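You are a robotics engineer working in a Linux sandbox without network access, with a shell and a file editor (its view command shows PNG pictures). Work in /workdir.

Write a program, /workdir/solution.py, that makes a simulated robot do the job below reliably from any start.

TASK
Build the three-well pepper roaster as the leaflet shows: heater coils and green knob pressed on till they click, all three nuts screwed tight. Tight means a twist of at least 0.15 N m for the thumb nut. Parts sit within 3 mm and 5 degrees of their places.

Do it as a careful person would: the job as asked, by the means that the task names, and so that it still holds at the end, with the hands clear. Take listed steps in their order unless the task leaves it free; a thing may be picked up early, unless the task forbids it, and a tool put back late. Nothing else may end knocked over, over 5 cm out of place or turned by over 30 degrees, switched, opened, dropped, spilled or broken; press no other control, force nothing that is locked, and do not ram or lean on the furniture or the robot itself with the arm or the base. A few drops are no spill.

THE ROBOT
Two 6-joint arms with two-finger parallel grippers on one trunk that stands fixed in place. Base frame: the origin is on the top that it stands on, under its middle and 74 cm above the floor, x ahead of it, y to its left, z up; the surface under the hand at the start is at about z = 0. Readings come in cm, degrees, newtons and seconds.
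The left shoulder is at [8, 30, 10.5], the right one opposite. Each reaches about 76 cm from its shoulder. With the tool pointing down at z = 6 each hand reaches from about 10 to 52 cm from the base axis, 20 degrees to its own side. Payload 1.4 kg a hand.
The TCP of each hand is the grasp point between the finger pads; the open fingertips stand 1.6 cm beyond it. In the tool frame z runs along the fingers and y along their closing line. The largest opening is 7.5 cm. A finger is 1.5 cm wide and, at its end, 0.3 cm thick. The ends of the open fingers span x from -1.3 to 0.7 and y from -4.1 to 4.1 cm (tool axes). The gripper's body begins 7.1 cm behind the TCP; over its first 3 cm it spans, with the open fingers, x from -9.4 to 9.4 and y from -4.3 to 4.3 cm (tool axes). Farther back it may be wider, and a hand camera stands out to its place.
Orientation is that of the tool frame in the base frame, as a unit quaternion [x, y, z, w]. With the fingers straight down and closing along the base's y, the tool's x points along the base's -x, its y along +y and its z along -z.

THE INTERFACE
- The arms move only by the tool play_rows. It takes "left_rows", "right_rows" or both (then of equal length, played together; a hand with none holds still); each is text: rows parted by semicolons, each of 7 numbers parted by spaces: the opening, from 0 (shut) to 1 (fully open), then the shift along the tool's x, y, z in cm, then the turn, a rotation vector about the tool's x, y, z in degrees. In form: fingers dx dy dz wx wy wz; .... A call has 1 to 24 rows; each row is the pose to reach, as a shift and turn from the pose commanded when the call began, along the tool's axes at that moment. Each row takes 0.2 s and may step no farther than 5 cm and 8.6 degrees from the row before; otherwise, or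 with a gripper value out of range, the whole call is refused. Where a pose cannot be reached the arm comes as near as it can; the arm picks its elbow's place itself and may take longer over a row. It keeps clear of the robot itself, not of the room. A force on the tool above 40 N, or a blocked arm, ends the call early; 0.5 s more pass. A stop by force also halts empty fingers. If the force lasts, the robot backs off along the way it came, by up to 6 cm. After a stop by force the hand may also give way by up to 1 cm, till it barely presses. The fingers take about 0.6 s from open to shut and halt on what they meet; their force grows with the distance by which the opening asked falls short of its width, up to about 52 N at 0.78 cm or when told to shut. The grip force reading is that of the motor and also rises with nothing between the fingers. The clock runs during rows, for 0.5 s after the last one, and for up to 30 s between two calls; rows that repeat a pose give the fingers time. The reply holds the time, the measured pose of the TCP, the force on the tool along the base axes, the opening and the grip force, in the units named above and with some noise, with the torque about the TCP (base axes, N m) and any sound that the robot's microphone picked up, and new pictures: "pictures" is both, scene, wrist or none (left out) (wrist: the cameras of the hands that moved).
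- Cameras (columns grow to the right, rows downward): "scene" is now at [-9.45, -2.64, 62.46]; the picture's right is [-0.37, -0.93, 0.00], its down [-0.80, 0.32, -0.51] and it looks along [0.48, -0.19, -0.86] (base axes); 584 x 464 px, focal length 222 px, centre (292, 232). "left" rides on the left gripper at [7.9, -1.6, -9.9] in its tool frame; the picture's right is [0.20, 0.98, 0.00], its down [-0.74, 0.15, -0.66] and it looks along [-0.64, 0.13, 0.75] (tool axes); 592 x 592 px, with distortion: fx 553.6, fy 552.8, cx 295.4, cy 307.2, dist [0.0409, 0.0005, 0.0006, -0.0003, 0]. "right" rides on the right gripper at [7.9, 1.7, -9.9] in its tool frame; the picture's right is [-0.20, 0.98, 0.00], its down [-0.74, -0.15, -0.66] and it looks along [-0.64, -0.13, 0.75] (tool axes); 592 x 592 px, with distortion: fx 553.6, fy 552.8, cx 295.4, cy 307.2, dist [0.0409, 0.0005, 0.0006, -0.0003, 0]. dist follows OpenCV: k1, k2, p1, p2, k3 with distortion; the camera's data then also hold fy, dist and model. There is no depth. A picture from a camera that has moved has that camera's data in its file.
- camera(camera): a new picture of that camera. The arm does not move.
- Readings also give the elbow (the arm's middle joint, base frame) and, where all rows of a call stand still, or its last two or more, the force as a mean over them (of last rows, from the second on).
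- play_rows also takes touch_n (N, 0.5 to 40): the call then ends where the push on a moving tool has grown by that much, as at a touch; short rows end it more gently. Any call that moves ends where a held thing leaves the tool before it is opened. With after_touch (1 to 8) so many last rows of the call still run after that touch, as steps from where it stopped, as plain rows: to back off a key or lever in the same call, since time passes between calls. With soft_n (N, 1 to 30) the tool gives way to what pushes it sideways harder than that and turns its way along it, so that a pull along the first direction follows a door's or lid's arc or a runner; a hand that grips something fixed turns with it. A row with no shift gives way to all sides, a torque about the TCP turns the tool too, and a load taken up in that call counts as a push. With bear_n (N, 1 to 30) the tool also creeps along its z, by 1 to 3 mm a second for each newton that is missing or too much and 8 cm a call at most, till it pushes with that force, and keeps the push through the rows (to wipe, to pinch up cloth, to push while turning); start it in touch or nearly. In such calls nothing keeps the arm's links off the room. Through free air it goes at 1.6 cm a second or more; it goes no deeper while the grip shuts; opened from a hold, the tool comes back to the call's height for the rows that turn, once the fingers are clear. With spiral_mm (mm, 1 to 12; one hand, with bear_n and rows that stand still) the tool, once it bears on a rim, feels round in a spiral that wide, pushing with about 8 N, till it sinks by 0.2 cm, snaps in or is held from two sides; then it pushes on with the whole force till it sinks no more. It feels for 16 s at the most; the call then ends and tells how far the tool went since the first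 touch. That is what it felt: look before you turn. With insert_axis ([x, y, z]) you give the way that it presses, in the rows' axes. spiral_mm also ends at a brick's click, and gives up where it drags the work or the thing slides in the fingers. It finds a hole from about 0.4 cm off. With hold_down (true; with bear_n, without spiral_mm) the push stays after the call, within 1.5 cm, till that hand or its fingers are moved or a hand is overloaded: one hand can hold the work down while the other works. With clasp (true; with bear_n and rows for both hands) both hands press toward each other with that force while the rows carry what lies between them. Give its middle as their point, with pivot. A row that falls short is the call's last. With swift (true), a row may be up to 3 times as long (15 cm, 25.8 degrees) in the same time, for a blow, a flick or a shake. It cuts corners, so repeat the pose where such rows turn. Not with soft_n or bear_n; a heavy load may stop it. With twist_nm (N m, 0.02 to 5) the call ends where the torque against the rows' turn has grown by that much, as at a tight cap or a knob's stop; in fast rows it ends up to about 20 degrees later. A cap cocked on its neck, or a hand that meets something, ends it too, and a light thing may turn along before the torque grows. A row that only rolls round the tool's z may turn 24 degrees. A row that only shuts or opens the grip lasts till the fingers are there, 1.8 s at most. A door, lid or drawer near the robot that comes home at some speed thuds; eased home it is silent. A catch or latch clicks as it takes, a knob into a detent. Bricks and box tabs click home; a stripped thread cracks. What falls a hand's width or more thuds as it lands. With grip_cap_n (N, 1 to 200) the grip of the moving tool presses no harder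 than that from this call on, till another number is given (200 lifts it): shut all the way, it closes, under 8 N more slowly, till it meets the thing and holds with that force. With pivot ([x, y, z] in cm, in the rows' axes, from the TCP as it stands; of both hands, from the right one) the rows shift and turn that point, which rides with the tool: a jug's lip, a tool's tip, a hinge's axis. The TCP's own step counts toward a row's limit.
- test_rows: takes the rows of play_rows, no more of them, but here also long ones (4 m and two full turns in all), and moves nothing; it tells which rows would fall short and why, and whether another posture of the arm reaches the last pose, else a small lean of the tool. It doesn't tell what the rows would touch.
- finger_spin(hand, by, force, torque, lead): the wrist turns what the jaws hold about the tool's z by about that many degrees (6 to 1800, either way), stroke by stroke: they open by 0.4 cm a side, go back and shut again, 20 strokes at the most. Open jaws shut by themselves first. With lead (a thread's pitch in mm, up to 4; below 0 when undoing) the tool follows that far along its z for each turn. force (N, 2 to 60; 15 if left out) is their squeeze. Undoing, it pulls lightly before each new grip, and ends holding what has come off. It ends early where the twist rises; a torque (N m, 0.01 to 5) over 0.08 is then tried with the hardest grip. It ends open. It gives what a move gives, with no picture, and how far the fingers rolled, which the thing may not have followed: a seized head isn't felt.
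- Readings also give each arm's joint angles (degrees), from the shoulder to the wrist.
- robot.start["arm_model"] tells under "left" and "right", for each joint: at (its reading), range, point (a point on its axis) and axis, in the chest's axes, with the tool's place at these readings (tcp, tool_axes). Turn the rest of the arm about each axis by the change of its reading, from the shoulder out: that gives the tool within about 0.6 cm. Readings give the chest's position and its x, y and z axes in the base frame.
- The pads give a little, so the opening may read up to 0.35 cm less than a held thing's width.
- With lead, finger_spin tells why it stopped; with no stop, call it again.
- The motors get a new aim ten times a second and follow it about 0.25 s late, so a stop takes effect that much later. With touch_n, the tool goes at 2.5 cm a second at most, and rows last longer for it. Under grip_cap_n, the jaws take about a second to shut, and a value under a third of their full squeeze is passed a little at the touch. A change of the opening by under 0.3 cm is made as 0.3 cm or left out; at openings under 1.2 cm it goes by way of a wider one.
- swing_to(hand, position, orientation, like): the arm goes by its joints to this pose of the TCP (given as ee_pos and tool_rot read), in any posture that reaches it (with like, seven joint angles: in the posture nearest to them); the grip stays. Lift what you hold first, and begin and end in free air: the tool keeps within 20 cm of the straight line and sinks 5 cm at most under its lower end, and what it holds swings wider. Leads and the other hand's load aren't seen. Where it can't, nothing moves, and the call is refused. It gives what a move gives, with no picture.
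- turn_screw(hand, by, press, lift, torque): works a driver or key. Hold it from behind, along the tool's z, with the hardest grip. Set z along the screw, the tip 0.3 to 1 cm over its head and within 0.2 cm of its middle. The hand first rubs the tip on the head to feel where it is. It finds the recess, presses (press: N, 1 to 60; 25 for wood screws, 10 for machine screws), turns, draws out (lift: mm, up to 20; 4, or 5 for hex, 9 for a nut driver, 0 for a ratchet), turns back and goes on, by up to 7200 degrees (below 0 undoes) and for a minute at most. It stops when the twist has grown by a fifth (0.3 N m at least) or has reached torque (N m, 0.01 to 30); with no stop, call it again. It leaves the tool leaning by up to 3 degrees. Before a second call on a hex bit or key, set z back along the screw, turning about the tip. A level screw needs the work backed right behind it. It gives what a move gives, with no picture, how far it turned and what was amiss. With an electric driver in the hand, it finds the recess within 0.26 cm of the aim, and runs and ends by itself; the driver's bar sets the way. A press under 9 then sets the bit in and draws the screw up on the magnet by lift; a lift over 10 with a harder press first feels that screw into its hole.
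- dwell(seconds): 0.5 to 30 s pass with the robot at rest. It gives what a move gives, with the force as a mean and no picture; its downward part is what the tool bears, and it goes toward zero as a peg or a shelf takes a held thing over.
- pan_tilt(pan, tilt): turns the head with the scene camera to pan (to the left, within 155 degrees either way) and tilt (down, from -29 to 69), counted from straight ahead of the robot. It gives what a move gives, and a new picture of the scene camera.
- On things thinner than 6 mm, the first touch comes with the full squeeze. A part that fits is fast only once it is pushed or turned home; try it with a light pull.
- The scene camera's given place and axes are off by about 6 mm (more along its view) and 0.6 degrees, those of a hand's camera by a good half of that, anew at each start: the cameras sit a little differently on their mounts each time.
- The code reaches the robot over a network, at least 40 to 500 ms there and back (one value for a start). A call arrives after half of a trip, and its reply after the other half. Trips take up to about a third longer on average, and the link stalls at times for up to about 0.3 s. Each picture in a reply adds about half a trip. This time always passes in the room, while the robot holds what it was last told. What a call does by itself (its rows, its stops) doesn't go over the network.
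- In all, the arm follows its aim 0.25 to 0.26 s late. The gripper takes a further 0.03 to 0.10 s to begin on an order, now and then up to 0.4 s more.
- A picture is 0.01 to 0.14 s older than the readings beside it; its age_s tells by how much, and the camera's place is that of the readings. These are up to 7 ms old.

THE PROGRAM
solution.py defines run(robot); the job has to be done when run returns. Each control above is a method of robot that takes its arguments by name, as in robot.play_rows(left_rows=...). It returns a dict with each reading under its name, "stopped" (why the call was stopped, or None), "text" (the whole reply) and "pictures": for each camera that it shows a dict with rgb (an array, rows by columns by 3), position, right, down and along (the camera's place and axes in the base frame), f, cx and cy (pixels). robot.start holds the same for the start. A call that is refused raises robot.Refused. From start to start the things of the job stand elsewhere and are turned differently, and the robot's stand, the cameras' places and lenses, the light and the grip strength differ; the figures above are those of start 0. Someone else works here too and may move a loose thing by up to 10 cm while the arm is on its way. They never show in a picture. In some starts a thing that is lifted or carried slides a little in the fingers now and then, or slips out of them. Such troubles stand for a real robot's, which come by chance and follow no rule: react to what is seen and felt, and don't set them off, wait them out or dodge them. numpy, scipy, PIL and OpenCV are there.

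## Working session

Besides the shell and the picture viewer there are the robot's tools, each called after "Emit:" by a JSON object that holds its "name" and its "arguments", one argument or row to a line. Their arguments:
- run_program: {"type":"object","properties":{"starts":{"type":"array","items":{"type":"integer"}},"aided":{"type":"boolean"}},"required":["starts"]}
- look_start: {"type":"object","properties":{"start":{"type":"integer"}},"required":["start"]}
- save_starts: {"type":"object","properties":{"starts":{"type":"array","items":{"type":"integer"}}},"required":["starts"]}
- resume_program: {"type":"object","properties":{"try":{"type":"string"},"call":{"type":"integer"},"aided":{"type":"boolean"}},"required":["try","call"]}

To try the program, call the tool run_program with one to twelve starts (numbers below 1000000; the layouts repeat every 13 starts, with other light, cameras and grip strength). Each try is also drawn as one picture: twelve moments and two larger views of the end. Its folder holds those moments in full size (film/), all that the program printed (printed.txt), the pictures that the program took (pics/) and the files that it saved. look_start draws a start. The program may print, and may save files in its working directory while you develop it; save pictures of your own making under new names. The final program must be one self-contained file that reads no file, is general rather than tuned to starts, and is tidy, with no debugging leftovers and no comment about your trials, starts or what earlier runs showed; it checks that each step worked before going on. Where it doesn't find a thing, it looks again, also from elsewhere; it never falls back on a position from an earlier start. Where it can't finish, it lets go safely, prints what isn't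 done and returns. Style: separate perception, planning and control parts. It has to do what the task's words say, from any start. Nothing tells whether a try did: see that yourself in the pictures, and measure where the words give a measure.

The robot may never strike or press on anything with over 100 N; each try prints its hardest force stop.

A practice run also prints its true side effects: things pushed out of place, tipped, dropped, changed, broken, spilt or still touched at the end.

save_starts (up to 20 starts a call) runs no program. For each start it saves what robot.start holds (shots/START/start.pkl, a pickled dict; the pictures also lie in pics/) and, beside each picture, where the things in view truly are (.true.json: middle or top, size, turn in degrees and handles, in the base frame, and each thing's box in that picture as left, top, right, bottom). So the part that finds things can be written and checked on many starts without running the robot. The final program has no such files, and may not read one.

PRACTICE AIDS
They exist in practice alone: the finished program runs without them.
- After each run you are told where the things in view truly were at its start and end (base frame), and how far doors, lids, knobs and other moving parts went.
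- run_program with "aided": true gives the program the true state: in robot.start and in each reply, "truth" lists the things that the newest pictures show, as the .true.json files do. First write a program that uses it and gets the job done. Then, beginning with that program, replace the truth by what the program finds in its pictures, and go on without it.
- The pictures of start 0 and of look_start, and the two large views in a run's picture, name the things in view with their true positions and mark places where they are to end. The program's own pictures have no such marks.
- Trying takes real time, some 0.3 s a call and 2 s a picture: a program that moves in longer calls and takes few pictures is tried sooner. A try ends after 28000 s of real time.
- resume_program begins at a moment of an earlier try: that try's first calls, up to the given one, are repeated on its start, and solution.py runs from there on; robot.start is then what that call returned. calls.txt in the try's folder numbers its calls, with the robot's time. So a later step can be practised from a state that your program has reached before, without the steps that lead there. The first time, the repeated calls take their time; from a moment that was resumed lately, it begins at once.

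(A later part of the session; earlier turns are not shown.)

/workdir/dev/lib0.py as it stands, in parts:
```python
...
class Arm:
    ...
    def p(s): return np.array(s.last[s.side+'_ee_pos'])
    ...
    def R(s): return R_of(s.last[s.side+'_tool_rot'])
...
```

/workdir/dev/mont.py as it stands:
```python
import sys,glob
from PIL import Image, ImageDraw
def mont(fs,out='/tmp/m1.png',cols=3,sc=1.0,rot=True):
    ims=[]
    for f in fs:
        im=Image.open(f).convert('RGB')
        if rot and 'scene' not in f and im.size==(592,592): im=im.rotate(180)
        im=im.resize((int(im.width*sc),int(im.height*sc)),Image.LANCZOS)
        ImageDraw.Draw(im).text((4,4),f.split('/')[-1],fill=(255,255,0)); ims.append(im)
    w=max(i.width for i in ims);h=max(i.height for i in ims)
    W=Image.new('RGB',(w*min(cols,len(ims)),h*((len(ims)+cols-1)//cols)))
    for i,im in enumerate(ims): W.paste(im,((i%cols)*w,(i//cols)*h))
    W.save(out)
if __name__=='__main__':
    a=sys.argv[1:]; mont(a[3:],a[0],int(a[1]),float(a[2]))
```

View /tmp/m1.png

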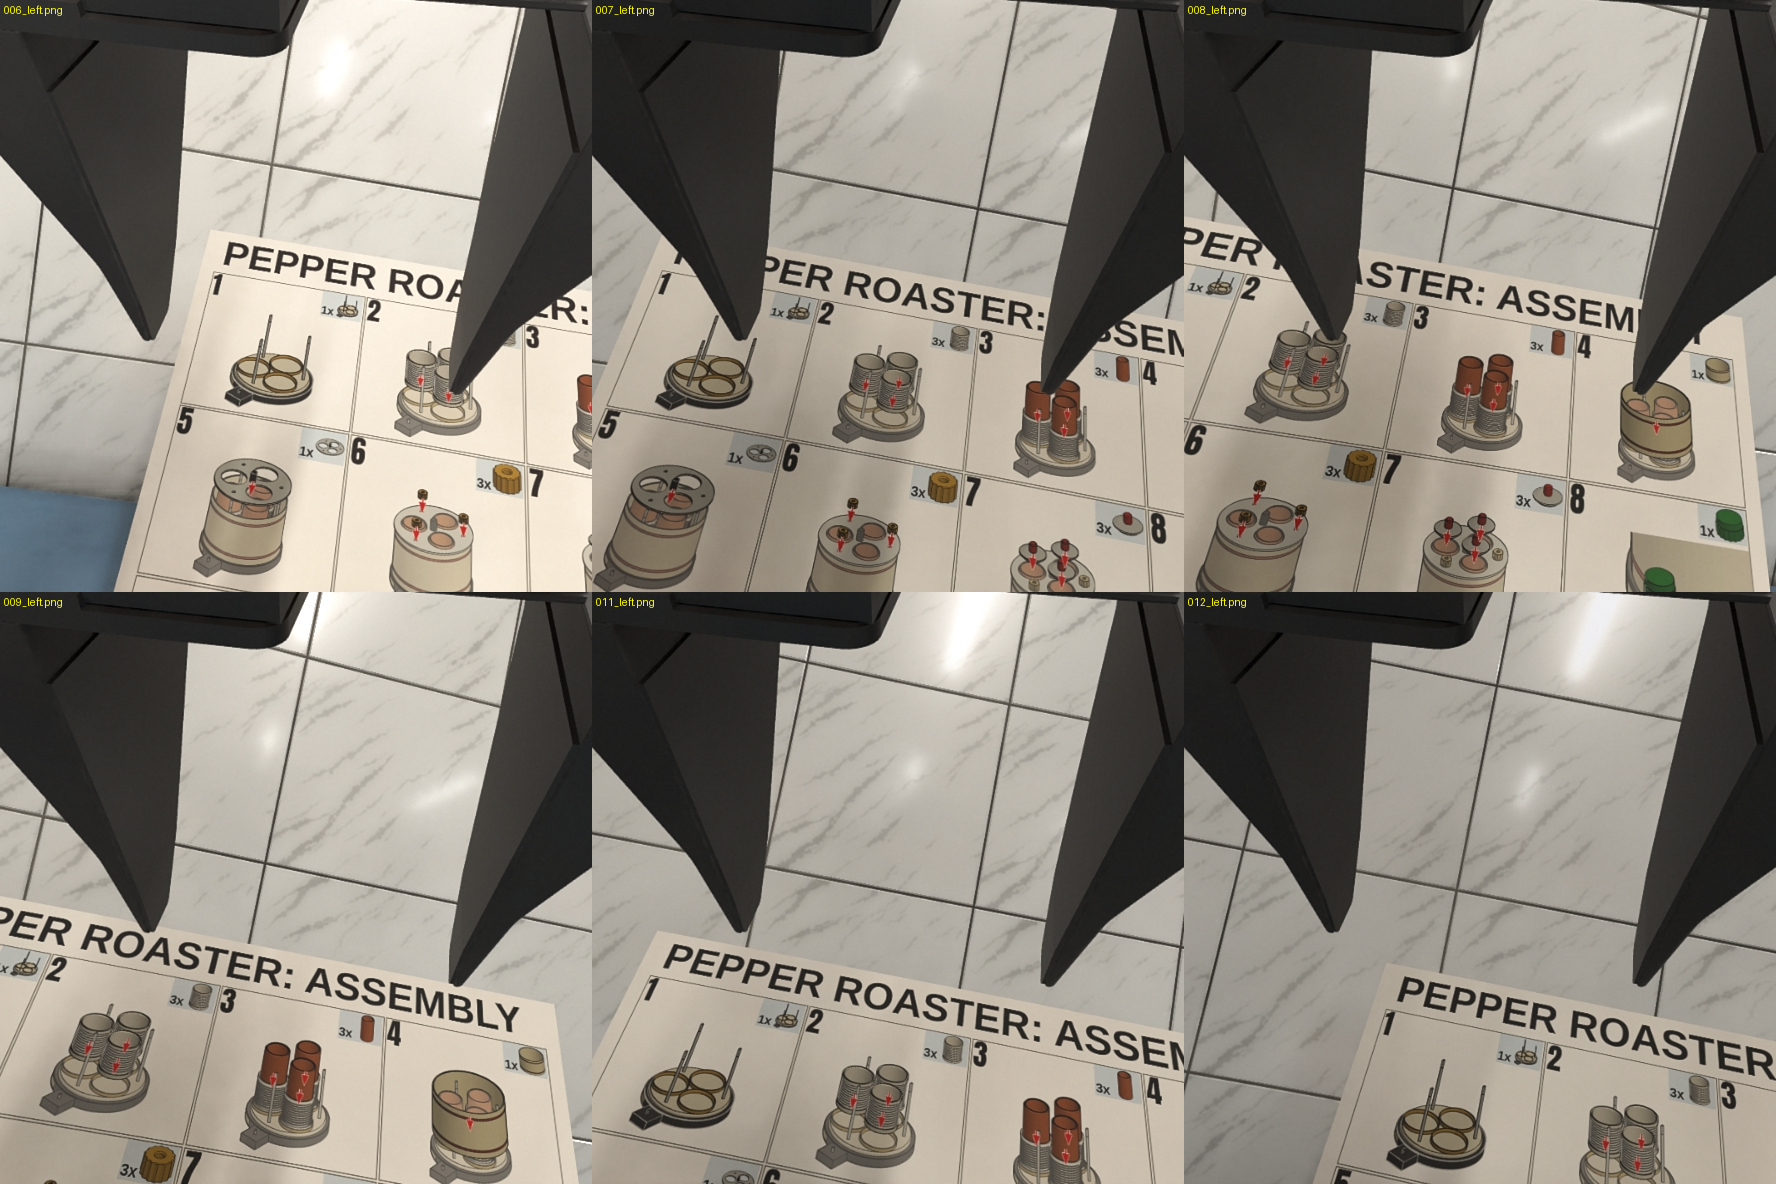

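View /tmp/m2.png

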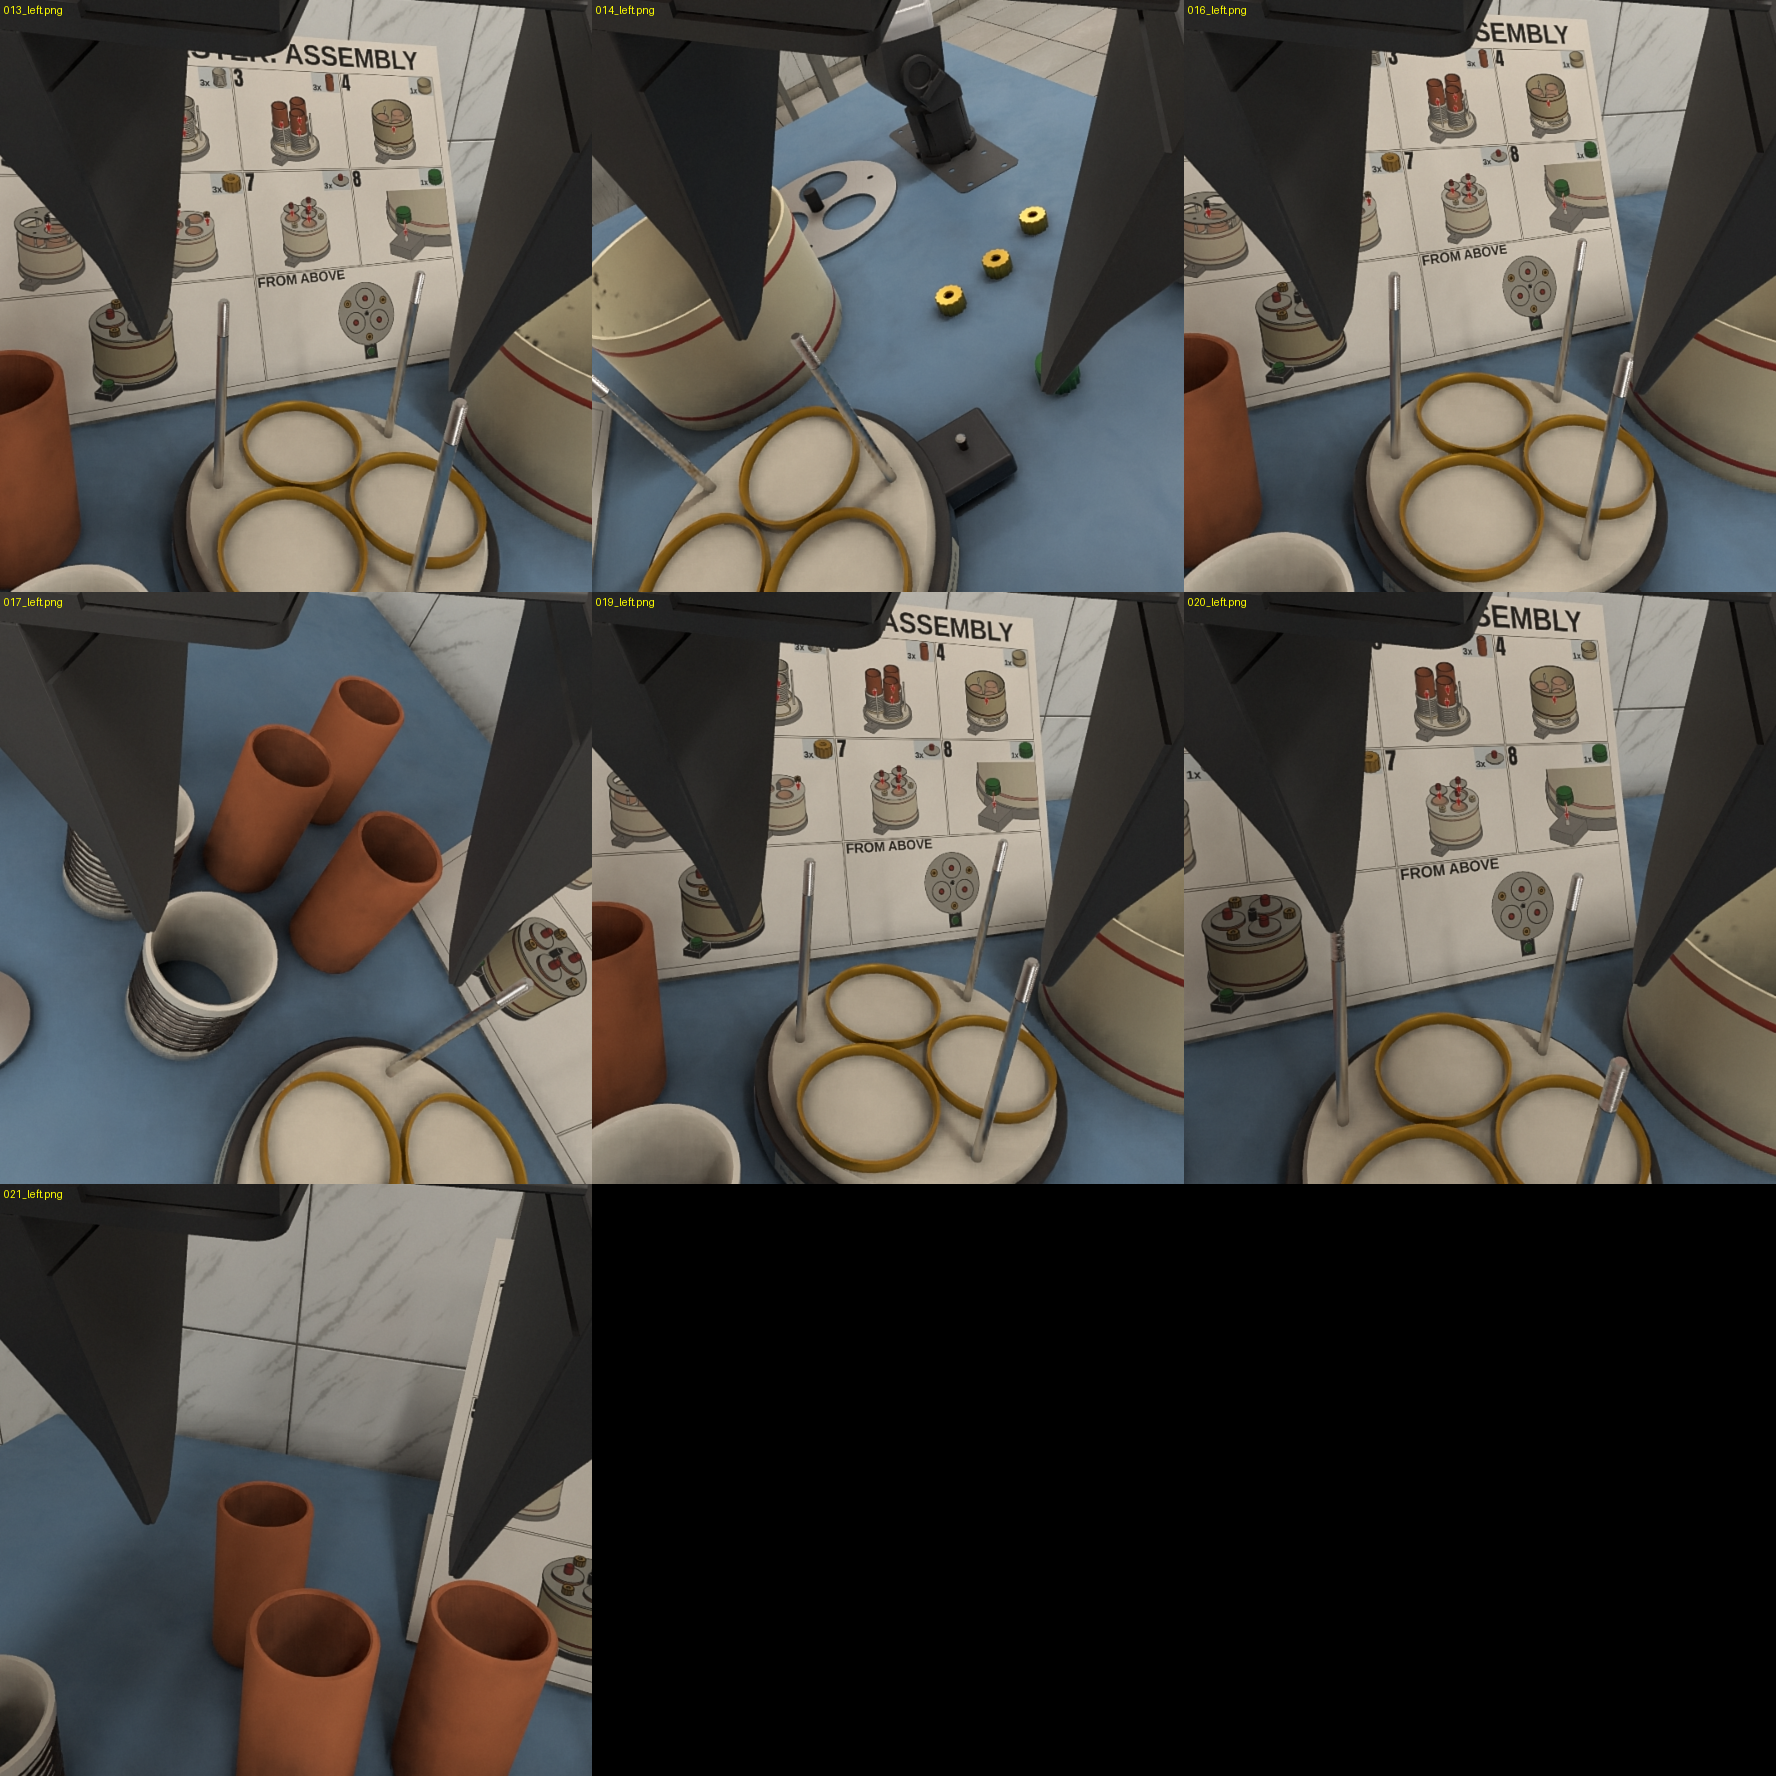

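View /tmp/m3.png

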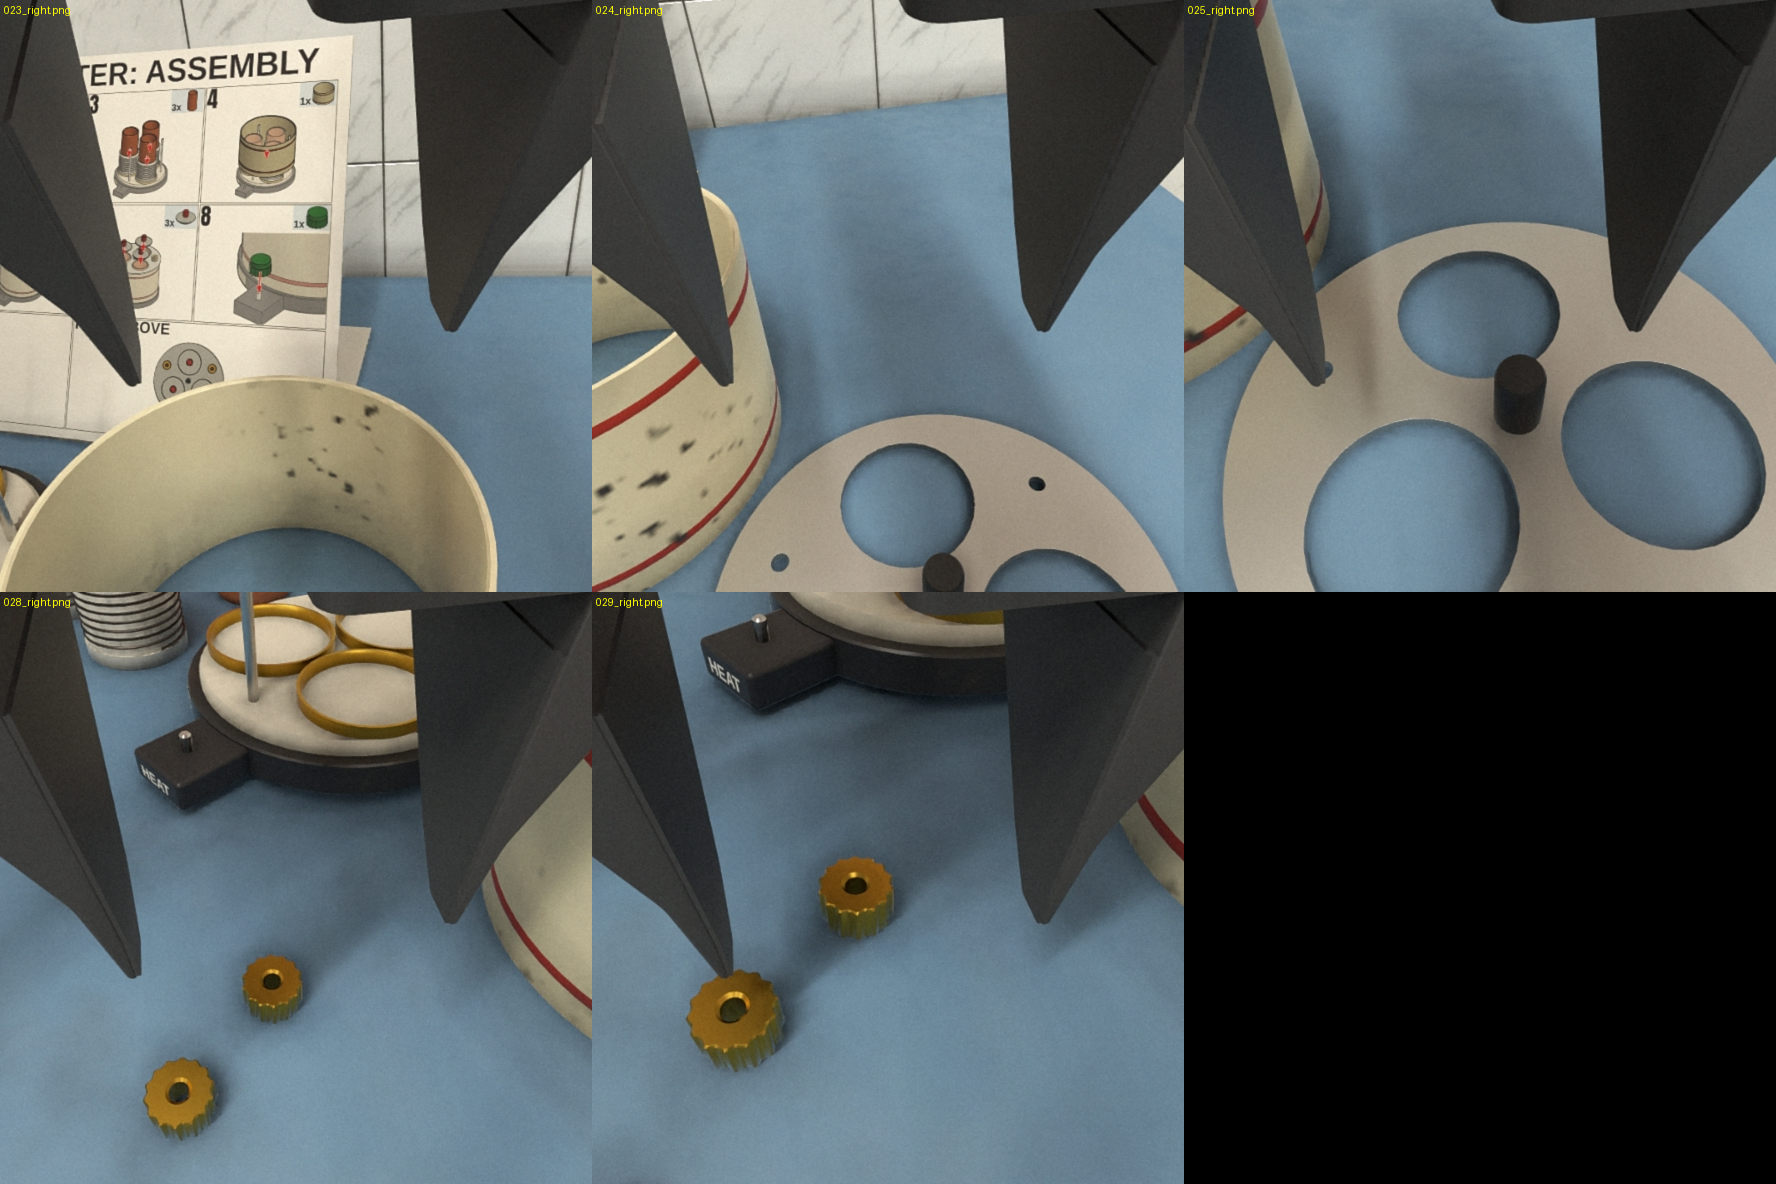

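```bash
cd /workdir/dev
cat > vis0.py <<'EOF'
import numpy as np, json, cv2
from scipy.spatial.transform import Rotation as Rot
from scipy.optimize import least_squares
np.set_printoptions(precision=2,suppress=True,linewidth=200)
class Cam:
    def __init__(s,d):
        s.p=np.array(d['position'],float); M=np.array([d['right'],d['down'],d['along']],float).T
        u,_,vt=np.linalg.svd(M); s.R=u@vt
        s.f=np.array([d['f'],d.get('fy',d['f'])]); s.c=np.array([d['cx'],d['cy']]); s.k=np.array(d.get('dist',[0]*5),float)
    def moved(s,x):
        import copy; c=copy.copy(s); c.p=s.p+x[:3]; c.R=Rot.from_rotvec(x[3:6],degrees=True).as_matrix()@s.R; return c
    def proj(s,P):
        X=(np.atleast_2d(P)-s.p)@s.R; x=X[:,0]/X[:,2]; y=X[:,1]/X[:,2]; r2=x*x+y*y; k=s.k
        g=1+k[0]*r2+k[1]*r2*r2
        return np.c_[x*g+2*k[2]*x*y+k[3]*(r2+2*x*x), y*g+k[2]*(r2+2*y*y)+2*k[3]*x*y]*s.f+s.c
    def ray(s,uv):
        d=(np.atleast_2d(uv)-s.c)/s.f; x=d.copy()
        for _ in range(4):
            r2=(x**2).sum(1,keepdims=True); x=d/(1+s.k[0]*r2+s.k[1]*r2*r2)
        v=np.c_[x,np.ones(len(x))]@s.R.T
        return v/np.linalg.norm(v,axis=1,keepdims=True)
    def on_z(s,uv,z):
        v=s.ray(uv); return s.p+v*((z-s.p[2])/v[:,2:3])
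def load(f):
    return cv2.imread(f+'.png')[:,:,::-1].copy(), Cam(json.load(open(f+'.json')))
EOF
cat > g1.py <<'EOF'
from vis0 import *
D='../runs/004_start8/pics/'
# hand-picked (in the 180-degree rotated picture): rod tops and feet [near, left-far, right-far], shaft top
obs={'013_left':dict(t0=(460,402),t1=(223,300),t2=(420,273),f1=(219,485),f2=(388,434)),
'016_left':dict(t0=(444,355),t1=(210,275),t2=(398,240),f0=(402,555),f1=(211,454),f2=(374,400)),
'019_left':dict(t0=(440,368),t1=(218,268),t2=(411,250),f0=(386,566),f1=(208,446),f2=(376,406)),
'014_left':dict(t0=(204,337),t2=(0,379),f0=(299,478),f2=(118,488),s=(369,438)),
}
C=np.array([34.7,5.46,0]); yaw=-1
def pts(g):
    rr,zf,sr,sz=g; o={}
    for i,a in enumerate([180,60,-60]):
        a=np.radians(a+yaw); e=np.array([np.cos(a),np.sin(a),0])
        o['t%d'%i]=C+rr*e+[0,0,15.6]; o['f%d'%i]=C+rr*e+[0,0,zf]
    a=np.radians(180+yaw); o['s']=C+sr*np.array([np.cos(a),np.sin(a),0])+[0,0,sz]
    return o
cams={k:load(D+k)[1] for k in obs}
def res(x):
    o=pts(x[:4]); r=[]
    for i,k in enumerate(obs):
        xx=x[4+6*i:10+6*i]; c=cams[k].moved(xx)
        for n,uv in obs[k].items(): r+=list(c.proj(o[n])[0]-(591-np.array(uv)))
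        r+=list(xx[:3]/1.0)+list(xx[3:]/4)
    return np.array(r)
s=least_squares(res,np.r_[7.3,3,11.6,4,np.zeros(6*len(obs))])
print(s.x[:4]); print(s.x[4:].reshape(-1,6)); print(s.fun)
EOF
python3 g1.py
```

```text
[ 6.8   3.88 11.48  3.35]
[[-0.24 -0.61 -0.49 -1.73 -1.58  1.25]
 [-0.33 -0.56 -0.54 -1.6  -1.46  0.65]
 [-0.45 -0.65 -0.55 -1.99 -1.21  1.73]
 [-0.16  1.17  0.1  -3.35  0.81 -0.1 ]]
[-0.52  0.61  0.22 -1.64 -0.05 -0.22  1.25  1.34 -0.83 -0.14 -0.24 -0.61 -0.49 -0.43 -0.4   0.31 -0.22 -0.05  0.68  0.34 -0.58 -0.8   0.18  0.5  -0.26 -0.6   0.12  0.49 -0.33 -0.56 -0.54 -0.4  -0.36
  0.16 -0.41 -0.25  0.83 -0.34 -0.84  0.17  0.18  1.34  0.3  -0.25 -0.09 -0.96 -0.45 -0.65 -0.55 -0.5  -0.3   0.43 -1.3  -2.17  2.32  3.21  2.64  2.07 -4.05 -3.26  0.    0.   -0.16  1.17  0.1  -0.84
  0.2  -0.03]
```

```bash
cd /workdir/runs/004_start8/pics; python3 -c "
from PIL import Image
a=Image.open('028_right.png').rotate(180).crop((120,0,430,230)).resize((930,690),Image.LANCZOS)
b=Image.open('019_left.png').rotate(180).crop((150,350,490,592)).resize((969,690),Image.LANCZOS)
W=Image.new('RGB',(1899,690));W.paste(a,(0,0));W.paste(b,(930,0));W.save('/tmp/m1.png')"
```

```text
(no output)
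```

View /tmp/m1.png

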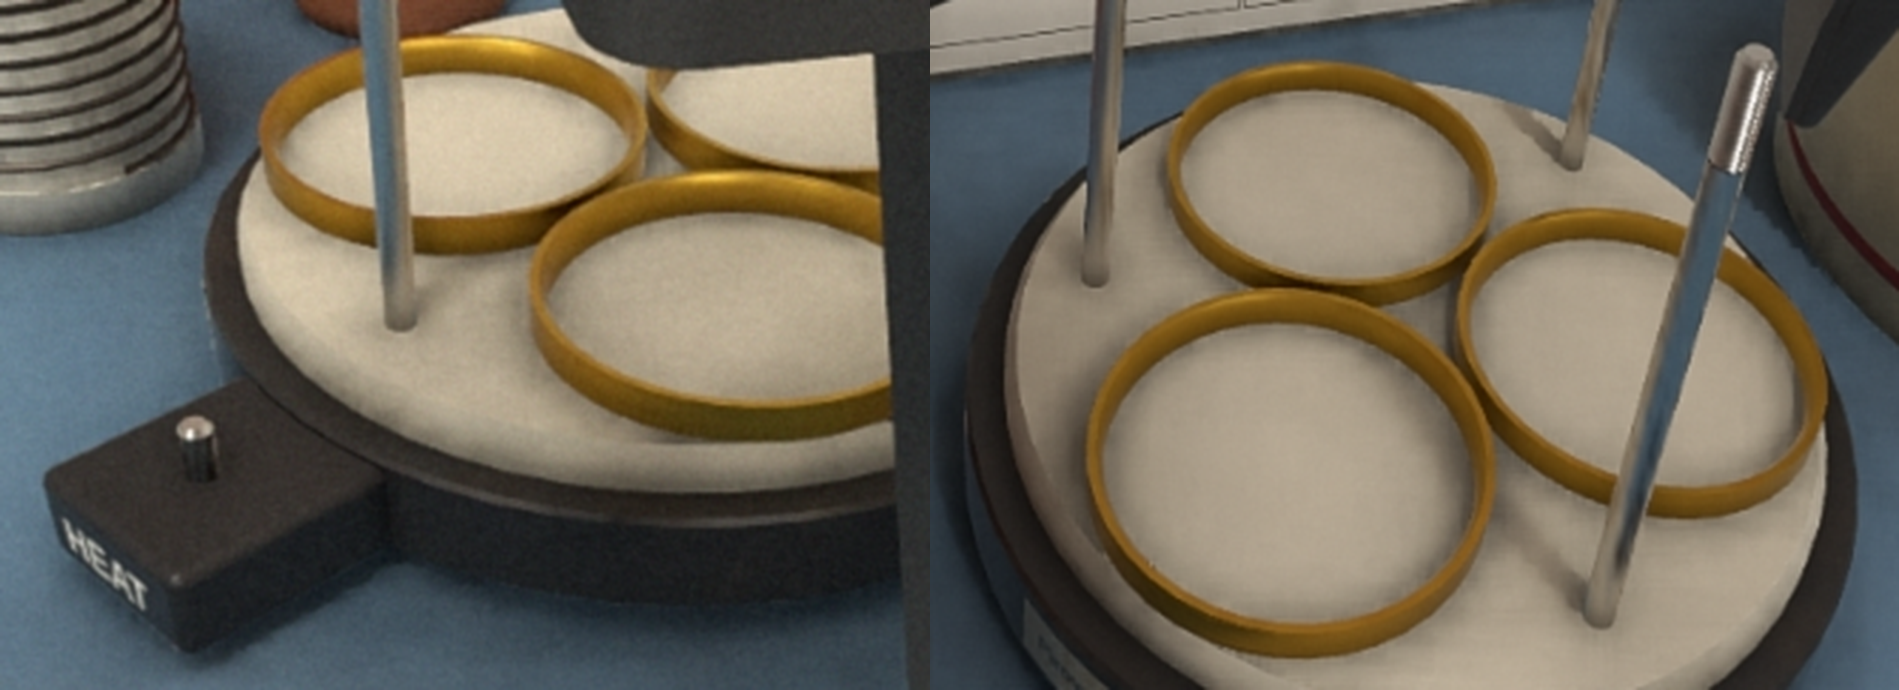

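```bash
cd /workdir/dev; cat > col.py <<'EOF'
import cv2,numpy as np
D='../runs/004_start8/pics/'
def c(f,x,y):
    im=cv2.imread(D+f+'.png')[::-1,::-1,::-1]; return im[y-1:y+2,x-1:x+2].reshape(-1,3).mean(0).round()
for n,f,x,y in [('mat','014_left',500,500),('mat','028_right',350,300),('mat','021_left',100,450),('brass','019_left',270,452),('brass','028_right',370,142),('plinth','019_left',280,510),('plinth','028_right',370,100),('black','028_right',330,185),('blacktop','028_right',200,165),('finger','028_right',500,150),('finger','028_right',50,200),('clay','017_left',340,330),('clayin','017_left',395,250),('coilin','017_left',250,370),('coilrim','017_left',215,418),('shell','024_right',50,480),('shell','014_left',150,380),('shellin','023_right',150,480),('plate','025_right',100,400),('plate','014_left',285,200),('nut','029_right',280,290),('nutside','029_right',265,335),('green','014_left',475,380),('paper','019_left',300,310),('red','024_right',60,405),('lid','017_left',10,420)]:
    print(n,c(f,x,y))
import pickle
for s in [0,1,2,4,6,7,8,9,10,11,12]:
    st=pickle.load(open(f'../shots/{s}/start.pkl','rb'))
    o=[]
    for k,p in st['pictures'].items():
        im=p['rgb'].astype(float); m=(im[...,2]>im[...,0]*1.25)&(im[...,2]>50)
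        o.append((k,np.median(im[m],0) if m.sum() else None))
    print(s,o)
EOF
python3 col.py
cd /workdir/shots; python3 -c "
import sys; sys.path.insert(0,'/workdir/dev')
from mont import mont
mont([f'{s}/pics/000_{c}.png' for s,c in [(1,'right'),(2,'right'),(4,'left'),(4,'right'),(6,'right'),(7,'right'),(9,'right'),(10,'right'),(11,'left'),(11,'right'),(12,'right'),(10,'left')]],cols=4,sc=0.6)"
```

```text
mat [103. 123. 139.]
mat [ 77.  93. 104.]
mat [49. 59. 66.]
brass [143. 103.  36.]
brass [71. 59. 17.]
plinth [181. 168. 147.]
plinth [189. 175. 150.]
black [29. 30. 32.]
blacktop [53. 48. 44.]
finger [47. 47. 46.]
finger [52. 51. 48.]
clay [120.  66.  40.]
clayin [59. 32. 20.]
coilin [118. 110.  97.]
coilrim [188. 178. 162.]
shell [182. 172. 139.]
shell [84. 76. 61.]
shellin [181. 170. 134.]
plate [158. 148. 126.]
plate [189. 181. 171.]
nut [120.  77.  18.]
nutside [70. 69. 32.]
green [22. 42. 29.]
paper [178. 170. 155.]
red [189. 168. 136.]
lid [131. 118. 106.]
0 [('scene', array([ 78., 104., 136.])), ('right', array([ 84., 109., 135.])), ('left', array([ 93., 121., 149.]))]
1 [('scene', array([ 78.,  95., 116.])), ('right', array([ 88., 114., 134.])), ('left', array([ 73.,  97., 118.]))]
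2 [('scene', array([ 71.,  96., 126.])), ('right', array([ 91., 118., 148.])), ('left', array([ 92., 126., 165.]))]
4 [('scene', array([103., 127., 145.])), ('right', array([100., 126., 144.])), ('left', array([116., 145., 166.]))]
6 [('scene', array([ 86., 108., 129.])), ('right', array([ 81., 101., 118.])), ('left', array([ 89., 112., 133.]))]
7 [('scene', array([ 86., 110., 132.])), ('right', array([ 84., 108., 129.])), ('left', array([ 86., 112., 134.]))]
8 [('scene', array([ 99., 125., 148.])), ('right', array([110., 135., 151.])), ('left', array([111., 133., 150.]))]
9 [('scene', array([ 94., 119., 138.])), ('right', array([100., 119., 135.])), ('left', array([112., 136., 154.]))]
10 [('scene', array([ 91., 114., 128.])), ('right', array([ 87., 105., 113.])), ('left', array([129., 156., 169.]))]
11 [('scene', array([ 96., 121., 140.])), ('right', array([104., 127., 146.])), ('left', array([109., 133., 141.]))]
12 [('scene', array([ 77., 100., 121.])), ('right', array([ 96., 117., 138.])), ('left', array([105., 137., 163.]))]
```

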